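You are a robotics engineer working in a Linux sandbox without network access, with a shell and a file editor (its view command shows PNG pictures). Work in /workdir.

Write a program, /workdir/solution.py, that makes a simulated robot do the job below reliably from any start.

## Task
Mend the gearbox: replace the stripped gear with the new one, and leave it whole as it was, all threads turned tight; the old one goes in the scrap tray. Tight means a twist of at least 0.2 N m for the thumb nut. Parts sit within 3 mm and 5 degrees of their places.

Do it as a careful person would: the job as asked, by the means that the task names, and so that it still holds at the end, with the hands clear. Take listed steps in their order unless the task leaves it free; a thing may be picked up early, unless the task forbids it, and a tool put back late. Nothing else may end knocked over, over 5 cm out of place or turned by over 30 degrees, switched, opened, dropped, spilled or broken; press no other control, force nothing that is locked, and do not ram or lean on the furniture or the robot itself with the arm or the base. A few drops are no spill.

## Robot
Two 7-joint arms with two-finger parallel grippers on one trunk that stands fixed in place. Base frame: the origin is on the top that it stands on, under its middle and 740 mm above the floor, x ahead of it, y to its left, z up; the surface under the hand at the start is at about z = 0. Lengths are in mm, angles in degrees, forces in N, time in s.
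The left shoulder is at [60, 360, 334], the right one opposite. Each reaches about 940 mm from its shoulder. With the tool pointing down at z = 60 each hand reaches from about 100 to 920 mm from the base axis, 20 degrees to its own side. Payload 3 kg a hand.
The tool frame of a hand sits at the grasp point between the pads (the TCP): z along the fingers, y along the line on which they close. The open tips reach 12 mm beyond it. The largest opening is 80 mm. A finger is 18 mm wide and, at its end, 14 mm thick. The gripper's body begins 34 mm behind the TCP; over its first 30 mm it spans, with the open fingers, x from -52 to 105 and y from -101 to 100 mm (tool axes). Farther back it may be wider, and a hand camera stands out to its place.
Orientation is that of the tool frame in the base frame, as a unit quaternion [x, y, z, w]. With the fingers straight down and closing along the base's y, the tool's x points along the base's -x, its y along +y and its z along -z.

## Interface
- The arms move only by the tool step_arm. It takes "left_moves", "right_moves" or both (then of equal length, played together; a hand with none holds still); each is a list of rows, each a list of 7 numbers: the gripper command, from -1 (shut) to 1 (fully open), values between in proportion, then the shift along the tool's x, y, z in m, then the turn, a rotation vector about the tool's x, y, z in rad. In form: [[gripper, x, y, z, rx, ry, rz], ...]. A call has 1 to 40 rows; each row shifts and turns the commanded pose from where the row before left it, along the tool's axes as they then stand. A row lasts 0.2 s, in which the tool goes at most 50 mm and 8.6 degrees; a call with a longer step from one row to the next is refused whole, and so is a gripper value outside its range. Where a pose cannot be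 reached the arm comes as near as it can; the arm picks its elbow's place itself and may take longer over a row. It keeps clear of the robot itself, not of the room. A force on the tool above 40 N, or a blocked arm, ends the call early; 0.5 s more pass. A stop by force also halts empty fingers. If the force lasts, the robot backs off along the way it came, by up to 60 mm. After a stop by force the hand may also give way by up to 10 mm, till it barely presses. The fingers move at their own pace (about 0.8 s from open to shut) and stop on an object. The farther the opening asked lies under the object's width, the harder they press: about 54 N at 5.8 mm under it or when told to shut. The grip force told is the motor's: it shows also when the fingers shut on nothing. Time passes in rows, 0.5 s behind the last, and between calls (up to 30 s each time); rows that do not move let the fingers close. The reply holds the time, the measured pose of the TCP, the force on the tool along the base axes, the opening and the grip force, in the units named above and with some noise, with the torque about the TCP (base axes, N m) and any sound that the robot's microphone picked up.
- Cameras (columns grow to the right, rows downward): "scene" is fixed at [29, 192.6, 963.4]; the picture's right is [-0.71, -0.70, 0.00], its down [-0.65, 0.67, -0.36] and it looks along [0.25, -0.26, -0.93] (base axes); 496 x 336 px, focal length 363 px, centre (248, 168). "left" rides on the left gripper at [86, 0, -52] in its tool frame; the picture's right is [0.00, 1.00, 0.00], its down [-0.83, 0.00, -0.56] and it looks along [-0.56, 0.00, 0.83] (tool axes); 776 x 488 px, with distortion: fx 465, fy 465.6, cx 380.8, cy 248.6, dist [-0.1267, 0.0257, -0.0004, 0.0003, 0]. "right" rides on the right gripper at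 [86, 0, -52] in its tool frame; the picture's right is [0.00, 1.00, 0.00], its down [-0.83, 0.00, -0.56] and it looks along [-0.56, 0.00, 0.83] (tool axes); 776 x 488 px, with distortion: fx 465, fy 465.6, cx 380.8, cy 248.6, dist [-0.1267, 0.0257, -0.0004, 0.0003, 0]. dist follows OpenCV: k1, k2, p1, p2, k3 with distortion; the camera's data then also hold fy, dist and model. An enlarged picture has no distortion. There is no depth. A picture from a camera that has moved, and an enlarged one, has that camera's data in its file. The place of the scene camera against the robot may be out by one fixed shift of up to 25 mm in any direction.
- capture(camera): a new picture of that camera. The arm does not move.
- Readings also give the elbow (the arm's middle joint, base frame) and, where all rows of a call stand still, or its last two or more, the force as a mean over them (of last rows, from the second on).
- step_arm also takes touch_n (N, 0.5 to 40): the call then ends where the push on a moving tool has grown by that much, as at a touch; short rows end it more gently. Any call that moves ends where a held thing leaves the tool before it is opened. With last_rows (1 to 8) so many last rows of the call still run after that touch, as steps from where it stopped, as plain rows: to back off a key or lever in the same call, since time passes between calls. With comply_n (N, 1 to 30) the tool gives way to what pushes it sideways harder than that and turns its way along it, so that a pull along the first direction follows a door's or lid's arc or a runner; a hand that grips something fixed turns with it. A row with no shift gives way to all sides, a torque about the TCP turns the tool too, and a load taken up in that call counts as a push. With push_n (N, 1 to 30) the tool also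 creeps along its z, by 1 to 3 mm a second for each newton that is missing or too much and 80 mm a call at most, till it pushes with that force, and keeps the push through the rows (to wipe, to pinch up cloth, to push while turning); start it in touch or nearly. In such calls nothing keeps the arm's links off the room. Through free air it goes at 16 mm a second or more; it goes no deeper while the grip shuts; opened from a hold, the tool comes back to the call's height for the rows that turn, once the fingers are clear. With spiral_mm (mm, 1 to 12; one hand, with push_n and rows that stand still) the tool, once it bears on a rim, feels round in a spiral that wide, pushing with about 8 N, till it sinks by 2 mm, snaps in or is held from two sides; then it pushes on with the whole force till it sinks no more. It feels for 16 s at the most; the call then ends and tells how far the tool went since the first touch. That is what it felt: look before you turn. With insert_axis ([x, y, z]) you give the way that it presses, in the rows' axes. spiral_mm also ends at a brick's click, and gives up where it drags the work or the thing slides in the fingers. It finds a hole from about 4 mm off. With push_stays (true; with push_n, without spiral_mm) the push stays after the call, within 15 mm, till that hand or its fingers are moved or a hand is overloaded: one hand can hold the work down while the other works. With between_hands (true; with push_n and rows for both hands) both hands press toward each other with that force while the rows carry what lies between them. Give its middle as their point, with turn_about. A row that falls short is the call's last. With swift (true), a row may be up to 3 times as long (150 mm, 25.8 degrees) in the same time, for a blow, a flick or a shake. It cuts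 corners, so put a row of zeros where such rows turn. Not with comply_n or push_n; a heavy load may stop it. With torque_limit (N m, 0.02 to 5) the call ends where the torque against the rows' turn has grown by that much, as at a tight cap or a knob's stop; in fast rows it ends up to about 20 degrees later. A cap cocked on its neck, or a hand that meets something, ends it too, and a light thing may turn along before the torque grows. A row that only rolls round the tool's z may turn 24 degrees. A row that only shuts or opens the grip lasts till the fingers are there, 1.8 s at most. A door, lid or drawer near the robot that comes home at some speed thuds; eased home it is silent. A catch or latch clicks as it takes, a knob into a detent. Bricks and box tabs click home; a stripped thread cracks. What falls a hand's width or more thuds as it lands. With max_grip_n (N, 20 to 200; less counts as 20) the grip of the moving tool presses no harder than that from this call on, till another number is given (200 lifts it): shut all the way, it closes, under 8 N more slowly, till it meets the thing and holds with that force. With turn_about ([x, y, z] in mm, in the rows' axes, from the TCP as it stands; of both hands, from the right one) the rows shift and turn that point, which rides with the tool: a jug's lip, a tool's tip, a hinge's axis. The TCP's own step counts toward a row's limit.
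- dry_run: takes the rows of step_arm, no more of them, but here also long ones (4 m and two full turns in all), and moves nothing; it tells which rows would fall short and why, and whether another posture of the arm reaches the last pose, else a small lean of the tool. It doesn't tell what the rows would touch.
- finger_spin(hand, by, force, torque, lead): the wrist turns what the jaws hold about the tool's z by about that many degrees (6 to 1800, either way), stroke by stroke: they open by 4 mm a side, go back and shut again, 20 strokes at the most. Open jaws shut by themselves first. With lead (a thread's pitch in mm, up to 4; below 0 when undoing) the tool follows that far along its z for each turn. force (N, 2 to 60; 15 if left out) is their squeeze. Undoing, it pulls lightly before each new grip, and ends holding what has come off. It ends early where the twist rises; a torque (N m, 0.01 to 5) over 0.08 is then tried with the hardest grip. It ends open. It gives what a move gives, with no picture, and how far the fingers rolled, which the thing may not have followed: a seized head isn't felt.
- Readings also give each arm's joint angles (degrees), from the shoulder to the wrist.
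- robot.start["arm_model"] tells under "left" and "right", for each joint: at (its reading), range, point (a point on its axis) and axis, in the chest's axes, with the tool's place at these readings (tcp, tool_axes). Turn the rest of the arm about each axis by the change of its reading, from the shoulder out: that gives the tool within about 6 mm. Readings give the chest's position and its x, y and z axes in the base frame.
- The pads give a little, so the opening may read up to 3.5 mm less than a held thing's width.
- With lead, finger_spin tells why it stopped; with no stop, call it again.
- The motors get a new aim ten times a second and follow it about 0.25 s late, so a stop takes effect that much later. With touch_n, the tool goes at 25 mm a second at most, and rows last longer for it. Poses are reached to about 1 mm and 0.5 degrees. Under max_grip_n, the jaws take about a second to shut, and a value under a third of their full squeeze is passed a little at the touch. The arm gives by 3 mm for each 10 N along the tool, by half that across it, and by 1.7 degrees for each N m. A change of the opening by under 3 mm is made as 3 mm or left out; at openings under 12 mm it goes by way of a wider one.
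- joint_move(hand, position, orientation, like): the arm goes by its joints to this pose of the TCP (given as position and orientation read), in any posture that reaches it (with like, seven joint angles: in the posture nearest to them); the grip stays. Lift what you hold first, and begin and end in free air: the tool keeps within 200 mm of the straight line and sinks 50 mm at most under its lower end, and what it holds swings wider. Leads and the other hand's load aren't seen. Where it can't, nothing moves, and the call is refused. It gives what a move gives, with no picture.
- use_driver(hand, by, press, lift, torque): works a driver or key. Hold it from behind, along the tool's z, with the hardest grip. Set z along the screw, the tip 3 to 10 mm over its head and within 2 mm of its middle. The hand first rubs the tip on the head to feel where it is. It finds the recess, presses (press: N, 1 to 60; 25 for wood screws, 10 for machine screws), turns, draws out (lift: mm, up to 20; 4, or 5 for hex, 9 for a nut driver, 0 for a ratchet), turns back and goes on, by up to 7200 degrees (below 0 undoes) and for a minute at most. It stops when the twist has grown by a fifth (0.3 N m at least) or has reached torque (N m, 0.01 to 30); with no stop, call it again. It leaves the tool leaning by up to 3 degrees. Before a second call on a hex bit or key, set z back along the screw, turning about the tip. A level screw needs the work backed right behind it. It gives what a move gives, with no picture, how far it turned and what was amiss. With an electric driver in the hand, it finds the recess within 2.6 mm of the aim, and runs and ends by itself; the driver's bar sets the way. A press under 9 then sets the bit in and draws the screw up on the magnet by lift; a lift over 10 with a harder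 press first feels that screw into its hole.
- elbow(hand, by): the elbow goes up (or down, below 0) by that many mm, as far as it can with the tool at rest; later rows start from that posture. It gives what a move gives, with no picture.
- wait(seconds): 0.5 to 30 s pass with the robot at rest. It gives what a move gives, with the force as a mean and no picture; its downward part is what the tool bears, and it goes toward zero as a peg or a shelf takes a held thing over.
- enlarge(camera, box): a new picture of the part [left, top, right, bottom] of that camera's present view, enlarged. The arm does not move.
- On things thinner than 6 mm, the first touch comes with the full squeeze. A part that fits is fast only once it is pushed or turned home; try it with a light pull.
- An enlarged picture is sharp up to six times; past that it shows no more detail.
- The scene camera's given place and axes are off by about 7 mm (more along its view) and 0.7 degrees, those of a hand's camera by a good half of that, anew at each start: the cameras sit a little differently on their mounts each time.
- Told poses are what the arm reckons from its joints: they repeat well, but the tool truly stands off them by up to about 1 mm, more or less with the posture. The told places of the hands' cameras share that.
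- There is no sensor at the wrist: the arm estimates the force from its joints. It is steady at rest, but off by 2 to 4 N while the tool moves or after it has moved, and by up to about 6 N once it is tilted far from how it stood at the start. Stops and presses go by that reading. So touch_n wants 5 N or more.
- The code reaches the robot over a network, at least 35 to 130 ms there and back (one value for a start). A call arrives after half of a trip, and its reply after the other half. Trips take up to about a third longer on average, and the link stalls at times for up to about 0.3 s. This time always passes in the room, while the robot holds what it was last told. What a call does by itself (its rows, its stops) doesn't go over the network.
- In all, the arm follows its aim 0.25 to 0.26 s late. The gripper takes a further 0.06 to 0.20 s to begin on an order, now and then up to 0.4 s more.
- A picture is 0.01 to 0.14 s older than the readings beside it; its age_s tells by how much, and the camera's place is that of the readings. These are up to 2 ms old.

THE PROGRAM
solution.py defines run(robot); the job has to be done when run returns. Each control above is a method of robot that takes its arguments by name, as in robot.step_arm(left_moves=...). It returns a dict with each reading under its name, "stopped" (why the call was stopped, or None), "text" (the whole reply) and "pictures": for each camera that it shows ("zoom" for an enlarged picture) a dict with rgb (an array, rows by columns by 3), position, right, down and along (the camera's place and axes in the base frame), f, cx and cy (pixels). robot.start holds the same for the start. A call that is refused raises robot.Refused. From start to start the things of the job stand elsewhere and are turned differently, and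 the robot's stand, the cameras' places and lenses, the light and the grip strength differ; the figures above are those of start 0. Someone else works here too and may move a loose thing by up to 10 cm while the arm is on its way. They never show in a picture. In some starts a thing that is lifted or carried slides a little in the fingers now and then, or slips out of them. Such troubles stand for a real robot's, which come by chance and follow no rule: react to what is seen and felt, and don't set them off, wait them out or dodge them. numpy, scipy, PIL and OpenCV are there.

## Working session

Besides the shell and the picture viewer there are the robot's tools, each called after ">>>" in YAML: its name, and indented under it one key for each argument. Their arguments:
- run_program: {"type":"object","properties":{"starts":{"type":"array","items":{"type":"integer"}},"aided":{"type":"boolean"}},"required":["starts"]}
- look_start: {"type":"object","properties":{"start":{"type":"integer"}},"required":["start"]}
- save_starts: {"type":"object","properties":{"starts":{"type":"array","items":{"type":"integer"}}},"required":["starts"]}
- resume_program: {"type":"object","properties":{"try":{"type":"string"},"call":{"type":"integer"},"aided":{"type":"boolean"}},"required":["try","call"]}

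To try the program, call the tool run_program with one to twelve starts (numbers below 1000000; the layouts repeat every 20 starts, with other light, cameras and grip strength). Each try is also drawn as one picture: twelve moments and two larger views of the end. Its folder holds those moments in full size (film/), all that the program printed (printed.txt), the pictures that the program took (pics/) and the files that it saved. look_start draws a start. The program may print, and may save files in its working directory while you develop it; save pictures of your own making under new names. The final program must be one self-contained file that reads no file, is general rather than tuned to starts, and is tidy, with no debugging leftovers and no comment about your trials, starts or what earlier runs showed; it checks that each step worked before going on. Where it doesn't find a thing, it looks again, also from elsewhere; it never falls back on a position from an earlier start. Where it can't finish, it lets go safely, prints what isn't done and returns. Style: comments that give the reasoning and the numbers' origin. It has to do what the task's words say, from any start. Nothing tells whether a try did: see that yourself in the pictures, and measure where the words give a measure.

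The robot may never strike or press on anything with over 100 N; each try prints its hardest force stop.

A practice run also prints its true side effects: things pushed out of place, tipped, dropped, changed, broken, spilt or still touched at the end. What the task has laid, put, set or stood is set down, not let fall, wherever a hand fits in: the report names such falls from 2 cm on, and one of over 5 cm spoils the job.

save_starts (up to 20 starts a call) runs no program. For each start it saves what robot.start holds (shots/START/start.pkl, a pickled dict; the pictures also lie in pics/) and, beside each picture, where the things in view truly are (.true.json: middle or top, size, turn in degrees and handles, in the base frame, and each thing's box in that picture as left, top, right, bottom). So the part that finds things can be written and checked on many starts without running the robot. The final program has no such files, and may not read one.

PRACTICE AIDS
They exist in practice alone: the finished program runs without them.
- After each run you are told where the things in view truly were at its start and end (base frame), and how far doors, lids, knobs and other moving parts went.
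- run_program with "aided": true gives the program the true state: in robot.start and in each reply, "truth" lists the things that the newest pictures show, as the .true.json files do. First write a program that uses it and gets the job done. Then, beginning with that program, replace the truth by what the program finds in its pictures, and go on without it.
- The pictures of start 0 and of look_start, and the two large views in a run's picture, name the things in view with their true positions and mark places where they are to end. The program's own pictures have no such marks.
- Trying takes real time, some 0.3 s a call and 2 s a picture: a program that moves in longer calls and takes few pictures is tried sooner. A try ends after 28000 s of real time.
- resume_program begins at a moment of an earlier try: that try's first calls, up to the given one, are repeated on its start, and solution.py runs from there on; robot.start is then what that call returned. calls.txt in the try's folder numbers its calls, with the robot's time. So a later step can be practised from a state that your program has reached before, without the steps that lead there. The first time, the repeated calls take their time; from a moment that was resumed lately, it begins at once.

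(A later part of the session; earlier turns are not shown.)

```bash
cd /workdir; cat dev/see.py
```

```text
# ---------------------------------------------------------------- the things of the job
# Sizes were measured in enlarged pictures. The box's frame: origin on the table under its middle,
# x along the row of shafts toward the green gear. A part's frame: origin in the middle of its underside.

MODULE = 2.5
PLATE_TOP, POST_TOP, SHAFT_TOP, STUD_TOP = 27.6, 60.0, 64.0, 77.0
NUT_SEAT, NUT_LOOSE = 65.0, 71.0  # the thread rises 1 mm a turn; a free nut rests on its start
TRAY_FLOOR = 4.0
STUDS = (-102.0, 102.0)
SHAFTS = (-62.5, -22.5, 17.5, 62.5)
SEEN = 0.5  # share of its edges that a thing must show; a wrong match shows about a third


def wheel(teeth, z0, z1, turn=0.0):
    """A spur wheel, first tooth at `turn`; a flank runs straight from root to pitch circle to tip."""
    r = MODULE * teeth / 2
    flank = np.array([(r - 3.1, 1.7), (r, 1.8), (r + 2.25, 0.7)])
    tooth = np.vstack([flank * [1, -1], flank[::-1]])
    outline = [tooth @ level(0, 0, 0, turn + 360 * k / teeth)[:2, :2].T for k in range(teeth)]
    return Solid(np.vstack(outline), z0, z1, edges='tb', step=2.5)


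def bore(radius, z, at=(0, 0)):
    return cylinder(radius, z - 0.1, z, at, 't', flat=True)


class Thing:
    """`solids` is what a camera sees of it, its main outline first; `blocks` (length, width, z0, z1)
    is the room that it takes up. `local` is its frame on its carrier: the box, a hand or none."""

    def __init__(self, name, solids, blocks, local=None):
        self.name, self.solids, self.blocks = name, solids, blocks
        self.carrier, self.local = None, local
        self.group = [(solids, np.eye(4))]

    @property
    def pose(self):
        return self.local if self.carrier is None else self.carrier.pose @ self.local

    def put(self, pose, carrier=None):
        self.carrier, self.local = carrier, pose if carrier is None else inverse(carrier.pose) @ pose

    def bodies(self):
        return [apply(self.pose, grid((-a / 2, a / 2), (-b / 2, b / 2), (z0, z1))) for a, b, z0, z1 in self.blocks]

    def distance(self, points):
        """How far the nearest of the points (last axis but one) is from it; below 0 inside."""
        local, gaps = apply(inverse(self.pose), points), []
        for a, b, z0, z1 in self.blocks:
            q = np.abs(local - [0, 0, (z0 + z1) / 2]) - [a / 2, b / 2, (z1 - z0) / 2]
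            gaps.append(np.linalg.norm(np.maximum(q, 0), axis=-1) + np.minimum(q.max(-1), 0))
        return np.min(gaps, axis=(0, -1))


class Part(Thing):
    """A part of the gearbox. It slides down a pin at `along`, from the pin's `tip` to its `seat`, and
    looks the same after a turn by `pitch`. It is held at `grip`, where it is `width` wide."""

    def __init__(self, name, solids, size, along, seat, tip, pitch, grip, width):
        super().__init__(name, solids, [(size[0], size[1], 0, size[2])])
        self.along, self.seat, self.tip, self.pitch, self.width = along, seat, tip, pitch, width
        self.grip, self.opening = frame(grip), width + 9
        self.footprint = grid(*(np.linspace(-s / 2, s / 2, 2 + int(s / 15)) for s in size[:2]), [0])
        self.phases = np.arange(0, pitch, 4.0) if 0 < pitch < 360 else [0]


def gear(name, wheels, height, shaft, seat):
    """The fingertips reach 12 mm past the TCP: 3 mm over the hub's top they stay off the teeth."""
    solids = [wheel(*w) for w in wheels] + [cylinder(9, wheels[-1][2], height)]
    size = MODULE * wheels[0][0] + 4.5
    part = Part(name, solids, (size, size, height), SHAFTS[shaft], seat, SHAFT_TOP, 360 / wheels[-1][0],
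                (0, 0, height + 3), 18)
    return part


class Bench:
    """Where everything is, and how pictures bring that up to date."""

    def __init__(self):
        base = ([block(235.7, 90, 0, PLATE_TOP, edges='t', step=3)]
                + [bore(3.25, 28.3, (u, v)) for u in (-108, 0, 108) for v in (-38, 38)]
                + [cylinder(6.9, PLATE_TOP, POST_TOP, (u, 0), step=1.5) for u in STUDS]
                + [cylinder(2, 60, SHAFT_TOP, (u, 0), 't') for u in SHAFTS])
        self.box = Thing('gearbox', base, [(236, 90, 0, 28), (165, 60, 0, 48), (232, 30, 0, 79)])
        self.tray = Thing('scrap tray', [block(130, 130, 0, 28, edges='t', step=4, flat=True)], [(130, 130, 0, 28)])
        self.board = Thing('gear board', [block(100, 110, 0, 9, edges='t', step=4)], [(100, 110, 0, 9), (6, 6, 0, 24)])
        self.leaflet = Thing('leaflet', [block(297, 420, -1, 0, edges='t', step=6)], [(297, 420, -150, 0)])
        stands = [Thing('arm stand', [], [(190, 190, 0, 300)], frame((25, y, 0))) for y in (-360, 360)]
        stands.append(Thing('mast', [], [(100, 100, 0, 900)], np.eye(4)))

        double = [(20, 0, 8, 9), (10, 8, 19)]
        self.red = gear('red gear', [(12, 0, 8)], 30, 0, 29)
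        self.old = gear('stripped gear', double, 30, 1, 29)
        self.new = gear('new gear', double, 30, 1, 29)
        self.blue = gear('blue gear', [(22, 0, 8)], 20, 2, 39)
        self.green = gear('green gear', [(14, 0, 8)], 20, 3, 39)
        plate = [block(232, 30, 0, 5, edges='tb', step=3, flat=True), block(21.7, 11.9, 5, 19, (-2.4, 0), step=1.2)]
        self.cover = Part('cover', plate, (232, 30, 19), 0, POST_TOP, STUD_TOP, 360, (-2.4, 0, 20), 22)
        self.nuts = [Part('thumb nut', [cylinder(12.5, 5.2, 14), bore(3.3, 14)], (25, 25, 14), u, NUT_SEAT, STUD_TOP,
                          0, (0, 0, 15), 24) for u in STUDS]
        self.parts = [self.red, self.old, self.new, self.blue, self.green, self.cover, *self.nuts]
        self.things = [self.box, self.tray, self.board, self.leaflet, *stands, *self.parts]
        for part in self.parts:
            if part is not self.new:
                part.carrier, part.local = self.box, level(part.along, 0, part.seat, 0)
        self.blue.local = self.blue.local @ level(0, 0, 0, self.blue.pitch / 2)

    def on(self, carrier):
        return [part for part in self.parts if part.carrier is carrier and part.local is not None]

    def held(self):
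        return [part for part in self.parts if part.carrier not in (None, self.box)]

    def standing(self):
        return [thing for thing in self.things if thing.carrier is None and thing.local is not None]

    def clearance(self, points, ignore=()):
        return np.min([thing.distance(points) for thing in self.standing() if thing not in ignore], axis=0)

    def box_group(self):
        return self.box.group + [(part.solids, part.local) for part in self.on(self.box)]

    def see_box(self, view, radius=6, depth=0):
        """Find the box near its last known place, and how each part in it sits and is turned."""
        clear = view.behind(self.held())
        poses = nearby(clear, self.box_group(), [self.box.pose @ level(0, 0, 0, a) for a in (-1.5, 0, 1.5)],
                       grid(span(radius, 1.5), span(radius, 1.5), span(depth, 6)))
        share, pose = best_fit(clear, self.box_group(), poses, (9, 9, 9, 3, 3, 3))
        if share < 0.8 * SEEN:
            return False
        self.box.put(pose)
        for part in self.on(self.box):
            self.see_fitted(view, part)
        share, pose = refine(clear, self.box_group(), pose, (9, 9, 9, 3, 3, 3), (4, 3, 2, 1.5))
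        self.box.put(pose)
        return share >= SEEN

    def see_fitted(self, view, part):
        """Is the part on its pin? Notes its height there and, for a gear, how it is turned."""
        view = view.behind([other for other in self.on(self.box) + self.held() if other is not part])
        guesses = [self.box.pose @ level(part.along, 0, part.seat, phase) for phase in part.phases]
        poses = nearby(view, part.group, guesses, grid([0], [0], np.arange(0, 10)), 2)
        share, pose = best_fit(view, part.group, poses, (0.05, 0.05, 2, 0.05, 0.05, 4))
        if share >= SEEN:
            local = inverse(self.box.pose) @ pose
            part.height = local[2, 3] - part.seat
            part.local = level(part.along, 0, part.seat + (part.height if part.height > 2.2 else 0),
                               heading(local) if len(part.phases) > 1 else 0)
        return share >= SEEN

    def see_held(self, view, part):
        """Find how the part sits in the hand: it may have slid or tipped between the pads."""
        tips = [view.hand @ frame(turn=(0, a, 0)) @ part.local for a in (0, -8, 8)]
        shifts = grid(span(7, 1), [0], span(7, 1)) @ view.hand[:3, :3].T
        poses = nearby(view, part.group, [pose @ level(0, 0, 0, a) for pose in tips for a in part.phases], shifts, 3)
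        share, pose = best_fit(view, part.group, poses, (2, 2, 1, 2, 2, 4))
        if share >= SEEN:
            part.local = inverse(view.hand) @ self.best_phase(view, part, pose)
        return share >= SEEN

    def best_phase(self, view, part, pose):
        """A double gear's wheel also fits when the pinion is half a tooth off, so try both."""
        if part in (self.old, self.new):
            return best_fit(view, part.group, [pose, pose @ level(0, 0, 0, part.pitch / 2)], (2,) * 6)[1]
        return pose

    def match_loose(self, view, part, pose, radius):
        """The best fit of a part that lies near this pose: flat, or with one side up on the board's edge."""
        tips = [(0, 0, 0)] + [(16 * np.cos(a), 16 * np.sin(a), 0) for a in np.arange(8) * np.pi / 4]
        if part is self.cover:
            guesses = [pose @ level(0, 0, 0, a) for a in span(4, 1)]
        else:
            guesses = [frame(pose[:3, 3]) @ frame((0, 0, 8), tip) @ level(0, 0, -8, phase)
                       for tip in tips for phase in part.phases]
        poses = nearby(view, part.group, guesses, grid(span(radius, 1.5), span(radius, 1.5)), 4)
        return best_fit(view, part.group, poses, (5, 5, 4, 8, 8, 8))

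    def see_loose(self, view, part):
        share, pose = self.match_loose(view, part, part.pose, 12)
        if share >= SEEN:
            part.put(self.best_phase(view, part, pose))
        return share >= SEEN

    def see_tray(self, view):
        view = view.behind(self.held())
        poses = nearby(view, self.tray.group, [self.tray.pose], grid(span(15, 1.5), span(15, 1.5)))
        share, pose = best_fit(view, self.tray.group, poses, (5, 5, 1, 0.5, 0.5, 3))
        if share >= SEEN:
            self.tray.put(pose)
        return share >= SEEN

    def find(self, view, thing):
        """Search the whole of a view from high up for a thing; what is known to be something else is left out."""
        others = [other for other in self.standing() + self.held() if other not in (thing, self.board, self.tray)]
        view = view.without([body for other in others if other.solids for body in other.bodies()])
        flat, group = (10, 10, 2, 0.5, 0.5, 5), thing.group

        def turned(period, step, attitude=np.eye(4)):
            return [level(0, 0, 0, a) @ attitude for a in span(period / 2, step)]

        if thing is self.box:
            poses = [self.facing(view, pose) for pose in sweep(view, thing.solids[0], turned(180, 4), 7, 3)]
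            share, pose = best_fit(view, self.box_group(), poses, flat)
        elif thing is self.tray:
            poses = sweep(view, thing.solids[0], turned(90, 6), 7, 4)
            share, pose = best_fit(view, group, [p for p in poses if view.colour(p[None, :3, 3])[0] > 0.48], flat)
        elif thing is self.board:
            share, pose = best_fit(view, group, sweep(view, thing.solids[0], turned(180, 8), 7, 3), flat)
        elif thing is self.leaflet:  # an A3 sheet that stands on its long edge and leans back by 27 degrees
            attitudes = turned(60, 2, frame(turn=(0, -63, 0)) @ frame((148.5, 0, 0)))
            share, pose = best_fit(view, group, sweep(view, thing.solids[0], attitudes, 7, 3), (10, 10, 2, 3, 1, 3))
        elif thing is self.cover:
            poses = sweep(view, thing.solids[0], turned(180, 2), 4, 3)
            share, pose = max((self.match_loose(view, thing, p @ level(0, 0, 0, a), 6) for p in poses for a in (0, 180)),
                              key=lambda f: f[0])
        else:
            poses = sweep(view, thing.solids[0], [frame((0, 0, 4))], 3, 4)
            share, pose = max((self.match_loose(view, thing, p, 9) for p in poses), key=lambda f: f[0])
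        if share >= SEEN:
            thing.put(pose)
        return share >= SEEN

    def facing(self, view, pose):
        """The plate fits both ways round: tell by the red and the green gear, and by the blue one's side."""
        def colour(along, aside, z):
            return view.colour(apply(pose, grid(along + span(6, 6), (-aside, aside), [z])))

        lead = ((colour(SHAFTS[0], 11, 37) - colour(SHAFTS[3], 11, 47)) @ [1, -1, 0]
                + (colour(SHAFTS[2], 21, 47) - colour(-SHAFTS[2], 21, 37)) @ [-1, 0, 1])
        return pose if lead > 0 else pose @ level(0, 0, 0, 180)
```

```bash
cd /workdir; head -c 29000 dev/job.py
```

```text
# ---------------------------------------------------------------- the job

NEAR, FAR = 365.0, 790.0  # distances from the shoulder between which an arm works well, pointing down
LOOK = 60.0  # from this far over its grip, the hand's camera has a part near the middle of its picture
CARRY_N, SPIN_N, TIGHTEN_N = 40, 25, 60  # at 25 N the pads slip on a seated nut before it can be overdone
TOUCH_N = 6  # just over the force estimate's error
TIGHT = 0.4  # N m: twice what is asked, since the estimate is off by up to 0.15
# The hand's underside and the outline higher up: a rail along y, and the camera's bracket toward -x.
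BODY = np.vstack([grid(span(52, 26), span(101, 25), [34]), grid((-105, -80), span(45, 22), [34]),
                  grid((-52, 52), span(101, 50), (70, 110)), grid([-110], span(45, 45), (70, 110))])
# Places to look from. The hand stays under 420 mm: the wrist must keep clear of the shelf over the table.
STATIONS = [leaning(position, (0, pitch, 0), 0) for position, pitch in (
    ((350, 0, 410), 30), ((350, 0, 380), 12), ((380, -200, 300), 34), ((380, 200, 300), 34), ((330, 0, 300), 42))]


def raised(pose, by):
    return frame((0, 0, by)) @ pose


def hand_points(opening):
    fingers = grid((-9, 9), (-1, 1), (-12, 0, 13))
    fingers[:, 1] *= opening / 2 + 17 + 0.22 * fingers[:, 2]
    return np.vstack([BODY, fingers])


def at_poses(poses, points):
    poses = np.asarray(poses)
    return points @ poses[:, :3, :3].transpose(0, 2, 1) + poses[:, None, :3, 3]


class Job:
    def __init__(self, robot):
        self.arms = [Arm(robot, 'left'), Arm(robot, 'right')]
        self.arm = self.arms[0]  # the one at work; the other is parked
        self.bench = Bench()

    # ------------------------------------------------------------ getting about

    def load(self):
        return next(iter(self.bench.on(self.arm)), None)

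    def check(self, stop):
        """After a move through free air: nothing was met, and what was held is still held."""
        part = self.load()
        if part and self.arm.width < part.width - 5:
            part.put(None)
            raise Trouble(f'the {part.name} slipped out of the fingers')
        if stop:
            raise Trouble(stop)

    def travel(self, goal):
        """Up, across and down, as low as leaves 10 mm of room: what falls then falls least."""
        arm, part = self.arm, self.load()
        points = hand_points(arm.opening)
        if part:
            points = np.vstack([points, apply(part.local, part.footprint)])
        options = []
        for height in np.arange(90, 320, 12):
            ends = [raised(pose, max(height - pose[2, 3], 0)) for pose in (arm.pose, goal)]
            room = self.bench.clearance(at_poses(arm.way(*ends, 20), points)).min()
            options.append((min(room, 10), -height, ends))
            if room >= 10:
                break
        self.check(arm.move(*max(options, key=lambda o: o[:2])[2], goal, step=30 if part else 40))

    def shift(self, goal, step=10):
        self.check(self.arm.move(goal, step=step))

    def gate(self, arm):
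        return level(350, 220 * arm.sign, 370, 0)

    def park(self, arm):
        """High up on its own side: over the other arm's wrist, and short of the shelf and the walls."""
        clear = raised(arm.pose, max((310 if arm.pose[0, 3] > 450 else 250) - arm.pose[2, 3], 0))
        self.check(arm.move(clear, self.gate(arm), level(300, 330 * arm.sign, 620, 0)))

    def use(self, arm):
        if arm is not self.arm:
            self.park(self.arm)
            self.arm = arm
            self.check(arm.move(self.gate(arm)))
        if not arm.calibrated:
            self.calibrate()

    def reach(self, arm, points):
        """By how much the worst of the points lies within the arm's good range."""
        d = arm.distance(points)
        return np.minimum(d - NEAR, FAR - d).min(-1)

    def arm_for(self, *points):
        """The arm at work if it suits these points, else the one that suits them best."""
        return max(self.arms, key=lambda arm: min(self.reach(arm, points), 0) + 0.1 * (arm is self.arm))

    def ease(self, poses, opening, ignore):
        """How well the hand fits at each pose: its room in mm, of which 20 are plenty, less for a bent wrist."""
        poses = np.asarray(poses)
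        bend = np.abs(wrap(np.degrees(np.arctan2(poses[:, 1, 0], poses[:, 0, 0])) - self.arm.easy_yaw(poses[:, :3, 3])))
        room = self.bench.clearance(at_poses(poses, hand_points(opening)), ignore)
        return np.minimum(room, 20) - 0.02 * bend - 0.5 * np.maximum(bend - 115, 0)

    def over_box(self, poses, part):
        """Of these poses of the hand at the box the best; across the box, the camera sees most of it."""
        box = self.bench.box
        across = [abs(pose[:3, 1] @ box.pose[:3, 0]) for pose in poses]
        return int(np.argmax(self.ease(poses, part.opening, [box]) + 5 * np.array(across)))

    # ------------------------------------------------------------ looking

    def search(self, *things):
        """Look from one place after another until all the things are found; returns those that are not."""
        missing = list(things)
        for station in STATIONS:
            if missing:
                self.travel(station) if self.bench.box.pose is not None else self.shift(station, 40)
                view = self.arm.look()
                missing = [thing for thing in missing if not self.bench.find(view, thing)]
        return missing

    def lost(self, thing):
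        """A thing is not where it was. Find it, then begin the step again."""
        if self.search(thing):
            raise Trouble(f'the {thing.name} is nowhere to be seen')
        raise Trouble(f'the {thing.name} had moved')

    def look_at_box(self):
        view = self.arm.look()
        if not self.bench.see_box(view):
            self.lost(self.bench.box)
        return view

    def calibrate(self):
        """The camera sits up to 10 mm off its told place. Seen from four sides, the box must come out
        at one place, flat on the table: that tells the camera's true place on the hand."""
        arm, box = self.arm, self.bench.box
        start = level(*box.pose[:2, 3], 0, heading(box.pose))
        aim = apply(start, (0, 0, 50))
        away = np.r_[unit(aim[:2] - arm.shoulder), 0]
        outward = np.cross([0, 0, 1], away) * np.clip((520 - arm.distance(aim)) / 10, -10, 20)  # eases the reach
        sights = []
        for aside, yaw in [(0, -100), (12, -30), (-12, 40), (0, 110)][::-arm.sign]:
            self.travel(leaning(aim, outward + aside * away, arm.easy_yaw(aim) + yaw) @ frame((0, 0, 130)))
            view = arm.look()
            box.put(start)
            if not self.bench.see_box(view, 16, 6):
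                self.lost(box)
            sights.append((view.pose, inverse(view.pose) @ box.pose))

        def misses(x):  # in standard deviations of the arm's own error
            true = frame(x[6:9]) @ start @ frame(turn=x[9:])
            return np.concatenate([numbers(inverse(true) @ told @ frame(x[:3], x[3:6]) @ seen)
                                   / [0.4, 0.4, 0.5, 0.3, 0.3, 0.2] for told, seen in sights])

        likely = np.array([5, 5, 5, 0.5, 0.5, 0.5, 20, 20, 1, 0.4, 0.4, 5])
        x = least_squares(lambda x: np.r_[misses(x), x / likely], np.zeros(12), loss='soft_l1').x
        box.put(frame(x[6:9]) @ start @ frame(turn=x[9:]))
        if np.abs(misses(x)).max() > 6:
            raise Trouble('the views of the gearbox disagree')
        arm.mount, arm.calibrated = arm.mount @ frame(x[:3], x[3:6]), True

    def survey(self):
        bench = self.bench
        self.park(self.arms[1])
        self.shift(raised(self.arm.pose, max(310 - self.arm.pose[2, 3], 0)), 40)
        if self.search(bench.box, bench.leaflet).count(bench.box):
            raise Trouble('the gearbox is nowhere to be seen')
        self.use(self.arm)
        missing = self.search(bench.tray, bench.board, bench.new, bench.leaflet)
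        if bench.tray in missing or bench.new in missing:
            raise Trouble('not found: ' + ', '.join(thing.name for thing in missing))

    # ------------------------------------------------------------ taking and setting down

    def grasp_for(self, part):
        """The best pose of the hand on a part. The cover's handle is taken by its ends."""
        bench = self.bench
        yaws = (-90, 90) if part is bench.cover else np.arange(0, 360, 10)
        grips = [part.grip @ level(0, 0, 0, yaw) for yaw in yaws]
        poses = [part.pose @ grip for grip in grips]
        if part.carrier is bench.box:
            return poses[self.over_box(poses, part)]
        ease = self.ease(poses, part.opening, [part])
        if part is bench.cover:  # the same grip has to do at the box too
            ease = np.minimum(ease, self.ease([raised(bench.box.pose, part.seat) @ g for g in grips], 0, [bench.box]))
        return poses[int(np.argmax(ease))]

    def come_over(self, part):
        """Bring the open hand over a part and look at it; returns the pose in which to grip it."""
        bench, arm = self.bench, self.arm
        arm.opening = part.opening
        for _ in range(3):
            self.travel(self.grasp_for(part) @ frame((0, 0, LOOK)))
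            if part.carrier is bench.box:
                seen = bench.see_fitted(self.look_at_box(), part)
            else:
                seen = bench.see_loose(arm.look(), part)
            if not seen:
                self.lost(part)
            hold = part.pose @ part.grip
            yaw = heading(inverse(hold) @ arm.pose)
            goal = hold @ level(0, 0, 0, 90 * np.sign(yaw) if part is bench.cover else yaw)
            if np.linalg.norm(numbers(inverse(goal @ frame((0, 0, LOOK))) @ arm.pose)) < 8:
                break
        return goal

    def reach_down(self, goal):
        """Bring the open fingers down round a part, feeling for anything in their way."""
        arm = self.arm
        self.shift(goal @ frame((0, 0, 22)), 20)
        if arm.move(goal, step=4, touch_n=8):
            if (inverse(goal) @ arm.pose)[2, 3] > 3:
                raise Trouble('the fingers met something on their way down')
            self.shift(arm.pose @ frame((0, 0, 1)))

    def pick_up(self, part):
        """Shut the fingers on the part between them, and lift it off its pin or off the table."""
        arm = self.arm
        arm.grip(0, max_grip_n=CARRY_N)
        if not part.width - 4 < arm.width < part.width + 2:
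            raise Trouble(f'the fingers missed the {part.name}')
        height = part.tip + 4 - part.pose[2, 3] if part.carrier else 20
        part.put(part.pose, arm)
        part.local[1, 3] -= (part.local @ part.grip)[1, 3]  # the pads have centred it
        self.check(arm.move(raised(arm.pose, height), step=4, touch_n=10))

    def fetch(self, part, *goals):
        """End with the part in a hand that also reaches the goals. If neither reaches both the part
        and the goals, it changes hands by way of the table."""
        for _ in range(3):
            if self.load() is not part:
                if part.pose is None and self.search(part):
                    raise Trouble(f'the {part.name} is nowhere to be seen')
                place = part.pose[:3, 3]
                both = self.arm_for(place, *goals)
                self.use(both if self.reach(both, [place, *goals]) >= 0 else self.arm_for(place))
                if part in self.bench.nuts and part.carrier:
                    self.unscrew(part)
                else:
                    self.reach_down(self.come_over(part))
                self.pick_up(part)
            if not goals or self.arm_for(*goals) is self.arm:
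                return
            self.lay_down(part, self.arms)

    def free_spot(self, part, arms):
        """The hand's pose at the nearest bare spot of the table where part and hand have room."""
        bench = self.bench
        places = grid(np.arange(140, 500, 14), span(330, 14), [0])
        yaws = np.arange(0, 360, 15 if part is bench.cover else 30)
        poses = np.concatenate([shifted(level(0, 0, 0, yaw), places) for yaw in yaws])
        room = bench.clearance(at_poses(poses, part.footprint))
        reach = np.min([self.reach(arm, poses[:, None, :3, 3]) for arm in arms], axis=0)
        worth = (np.minimum(room, 30) + 0.5 * np.minimum(reach, 20)
                 - 0.03 * np.linalg.norm(poses[:, :2, 3] - part.pose[:2, 3], axis=1))
        best = np.argsort(-worth)[:2500]
        hands = poses[best] @ inverse(part.local)
        return hands[np.argmax(worth[best] + 1.5 * self.ease(hands, part.opening, []))]

    def feel_down(self, goal):
        """Lower the hand to a little under the goal, or until it bears; returns its height over the goal."""
        for force in (TOUCH_N, TOUCH_N + 3):
            stop = self.arm.move(raised(goal, -3), step=2, touch_n=force)
            self.check(None)
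            height = self.arm.pose[2, 3] - goal[2, 3]
            if not stop or height < 1.5:
                break
        return height

    def let_go(self, part, carrier=None):
        part.put(part.pose, carrier)
        self.arm.grip(part.opening)

    def set_down(self, part, goal):
        """Set the held part down, the hand ending at the goal, and see that it lies there."""
        self.travel(raised(goal, 45))
        self.shift(raised(goal, 10), 15)
        if self.feel_down(goal) > 6:
            self.shift(raised(self.arm.pose, 20))
            self.search(*[thing for thing in self.bench.standing() if thing.solids])
            raise Trouble(f'something is in the way of the {part.name}')
        self.let_go(part)
        self.shift(raised(self.arm.pose, LOOK), 20)
        if not self.bench.see_loose(self.arm.look(), part):
            self.lost(part)

    def look_at_load(self, part):
        view = self.arm.look()
        if not self.bench.see_held(view, part):
            print(f'the {part.name} is hard to see in the hand')
        return view

    def lay_down(self, part, arms):
        self.look_at_load(part)
        self.set_down(part, self.free_spot(part, arms))

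    def set_aside(self, part):
        self.fetch(part)
        self.lay_down(part, [self.arm])

    def scrap(self, part):
        bench = self.bench
        self.fetch(part, bench.tray.pose[:3, 3])

        def in_tray():
            poses = [level(*bench.tray.pose[:2, 3], TRAY_FLOOR, yaw) @ inverse(part.local) for yaw in range(0, 360, 15)]
            return poses[int(np.argmax(self.ease(poses, part.opening, [bench.tray])))]

        self.travel(raised(in_tray(), 130))
        if not bench.see_tray(self.look_at_load(part)):
            self.lost(bench.tray)
        self.set_down(part, in_tray())
        if np.abs((inverse(bench.tray.pose) @ part.pose)[:2, 3]).max() > 40:
            raise Trouble(f'the {part.name} is not in the tray')

    # ------------------------------------------------------------ putting parts on their pins

    def phase_for(self, part):
        """How a part must be turned in the box. Wheels of m and n teeth, turned by a and b, mesh where
        m a + n b = 180 (mod 360); the double gear's big wheel is turned half a tooth from its pinion."""
        bench = self.bench
        red, new, green = (heading(inverse(bench.box.pose) @ p.pose) for p in (bench.red, bench.new, bench.green))
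        if part is bench.new:  # of the two turns that suit the red gear, the one that lets the blue one in
            return min((-0.6 * red, -0.6 * red + 18), key=lambda a: abs(wrap(10 * a - 14 * green)))
        if part is bench.blue:
            return (180 - 14 * green - wrap(10 * new - 14 * green) / 2) / 22
        return 0.0

    def slide_on(self, part):
        """Bring the held part over its pin by sight, and lower it to its rest there by feel."""
        bench, arm = self.bench, self.arm
        rest = NUT_LOOSE if part in bench.nuts else part.seat

        def hand_at(z, turn):
            return bench.box.pose @ level(part.along, 0, z, self.phase_for(part) + turn) @ inverse(part.local)

        turns = np.arange(0, 359, part.pitch or 10)
        turn = turns[self.over_box([hand_at(rest, t) for t in turns], part)]
        self.travel(hand_at(part.tip + 12, turn))
        for _ in range(3):
            view = self.look_at_load(part)
            if not bench.see_box(view):
                self.lost(bench.box)
            turn = min(turns, key=lambda t: abs(heading(inverse(arm.pose) @ hand_at(rest, t))))
            error = np.linalg.norm(numbers(inverse(arm.pose) @ hand_at(part.tip + 12, turn)))
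            if error < 3:
                break
            self.shift(hand_at(part.tip + 12, turn))
        self.shift(hand_at(part.tip + 3, turn), 4)
        self.shift(hand_at(part.tip + 2, turn))
        goal = hand_at(rest, turn)
        height = self.feel_down(goal)
        if height > part.tip - rest - 2.5:  # it stands on the pin's tip
            arm.play([arm.row()] * 2, push_n=6, spiral_mm=3)
            self.check(None)
            height = arm.pose[2, 3] - goal[2, 3]
        for share in (0.25, -0.5, 0.75, -1):  # tooth on tooth: try to either side
            if 1.5 < height < 11 and len(part.phases) > 1:
                self.shift(raised(arm.pose, 2))
                self.shift(arm.pose @ level(0, 0, 0, share * 15))
                height = self.feel_down(raised(arm.pose, goal[2, 3] - arm.pose[2, 3]))
        if height > 1.5:
            arm.move(raised(arm.pose, part.tip + 5 - rest - height), step=4, touch_n=10)
            raise Trouble(f'the {part.name} stopped {height:.0f} mm over its place')

    def refit(self, part):
        """Put a gear or the cover in its place, and see that it sits there."""
        bench, arm = self.bench, self.arm
        if part.carrier is not bench.box or part.local[2, 3] > part.seat:
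            self.fetch(part, apply(bench.box.pose, (part.along, 0, 0)))
            self.slide_on(part)
            if part is bench.new:  # turn it, and the red gear with it, till the blue one can mesh on both sides
                new, green = (heading(inverse(bench.box.pose) @ p.pose) for p in (part, bench.green))
                self.shift(self.arm.pose @ level(0, 0, 0, wrap(14 * green - 10 * new) / 10))
            self.let_go(part, bench.box)
            part.local = level(part.along, 0, part.seat, heading(part.local))
            self.shift(raised(self.arm.pose, LOOK), 20)
        else:
            self.come_over(part)
        if not bench.see_fitted(self.look_at_box(), part):
            self.lost(part)
        if part.local[2, 3] > part.seat:
            raise Trouble(f'the {part.name} sits {part.height:.0f} mm high')

    # ------------------------------------------------------------ the thumb nuts

    def stroke_range(self, nut):
        """The lowest and highest yaw between which the hand can turn freely on a nut: 240 degrees at most."""
        place = (nut.pose @ nut.grip)[:3, 3]
        yaws = self.arm.easy_yaw(place) + span(120, 10)
        poses = [level(*place, yaw) for yaw in yaws]
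        room = self.bench.clearance(at_poses(poses, hand_points(nut.opening)), [self.bench.box])
        pairs = [(a, b) for a in range(len(yaws)) for b in range(a + 4, len(yaws))]
        a, b = max(pairs, key=lambda p: (min(room[p[0]:p[1] + 1].min(), 6), p[1] - p[0]))
        return yaws[a], yaws[b]

    def stroke(self, nut, yaw, angle, force, step=22.0, **options):
        """Open, go to this yaw, shut and turn the nut, following its thread. Returns why it was stopped."""
        arm = self.arm
        place = (nut.pose @ nut.grip)[:3, 3]
        easy = arm.easy_yaw(place)
        arm.opening = nut.opening
        self.check(arm.play([arm.row()] + arm.rows_rolling(yaw - easy - wrap(heading(arm.pose) - easy))))
        rows = arm.rows_to(level(*place, yaw))
        rise = np.clip(nut.local[2, 3] + angle / 360, NUT_SEAT, NUT_LOOSE) - nut.local[2, 3]
        arm.opening = 0
        stop = arm.play(rows + [arm.row()] + arm.rows_rolling(angle, rise, step), max_grip_n=force, **options)
        if not nut.width - 3 < arm.width < nut.width + 2:
            raise Trouble('the fingers missed the thumb nut')
        nut.local = raised(nut.local, rise)
        return stop

    def spin(self, nut, turns, force=SPIN_N):
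        """Turn a nut by at least so many turns (over 0 undoes it); the pads slip by some 4 per cent."""
        low, high = self.stroke_range(nut)
        count = int(abs(turns) * 360 / 0.96 / (high - low)) + 1
        angle = turns * 360 / 0.96 / count
        for _ in range(count):
            self.check(self.stroke(nut, (low + high - angle) / 2, angle, force))

    def unscrew(self, nut):
        """Break the nut loose with a firm grip, then spin it off its thread with half a turn to spare."""
        self.reach_down(self.come_over(nut))
        self.spin(nut, 0.2, TIGHTEN_N)
        self.spin(nut, NUT_LOOSE - nut.local[2, 3] + 0.9)

    def screw_on(self, nut):
        bench = self.bench
        stud = apply(bench.box.pose, (nut.along, 0, 0))
        if nut.carrier is not bench.box:
            self.fetch(nut, stud)
            self.slide_on(nut)
            self.let_go(nut, bench.box)
            nut.local = level(nut.along, 0, NUT_LOOSE, 0)
        else:
            self.use(self.arm_for(stud))
            self.reach_down(self.come_over(nut))
        self.spin(nut, NUT_SEAT - nut.local[2, 3] - 0.5)
        # Slow strokes with a firm grip: the nut is tight once two in a row end at the torque.
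        low, high = self.stroke_range(nut)
        stops = 0
        for _ in range(10):
            stop = self.stroke(nut, (low + high) / 2 + 20, -40, TIGHTEN_N, 3.0, torque_limit=TIGHT)
            stops = stops + 1 if stop and 'torque' in stop else 0
            if stops == 2:
                break
        self.arm.grip(nut.opening)
        self.shift(raised(self.arm.pose, LOOK), 20)
        if not bench.see_fitted(self.look_at_box(), nut):
            self.lost(nut)
        if stops < 2 or nut.local[2, 3] > nut.seat:
            raise Trouble('the thumb nut is not tight yet')

    # ------------------------------------------------------------ the whole

    def back_off(self):
        """Open empty fingers a little, and rise."""
        arm = self.arm
        part = self.load()
        if part and arm.width < part.width - 5:
            part.put(None)
        if not self.load():
            arm.grip(max(arm.width + 6, 27) if arm.opening == 0 else arm.opening)
        if arm.pose[2, 3] < 140:
            arm.move(raised(arm.pose, 140 - arm.pose[2, 3]), step=10)

    def attempt(self, step, *parts):
        for tries_left in range(7, -1, -1):
            try:
                return step(*parts)
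            except Trouble as trouble:
                print(f'{trouble}; trying again' if tries_left else trouble)
                self.back_off()
                if not tries_left:
                    raise

    def nuts_in_turn(self):
        """First the nut that the arm at work reaches better."""
        return sorted(self.bench.nuts, key=lambda n: -self.reach(self.arm, [apply(self.bench.box.pose, (n.along, 0, 0))]))

    def mend(self):
        bench = self.bench
        self.attempt(self.survey)
        for part in (*self.nuts_in_turn(), bench.cover, bench.blue):
            self.attempt(self.set_aside, part)
        self.attempt(self.scrap, bench.old)
        for part in (bench.new, bench.blue, bench.cover):
            self.attempt(self.refit, part)
        for nut in self.nuts_in_turn():
            self.attempt(self.screw_on, nut)
        self.park(self.arm)


def run(robot):
    job = Job(robot)
    try:
        job.mend()
    except Trouble:
        print('not done')
```

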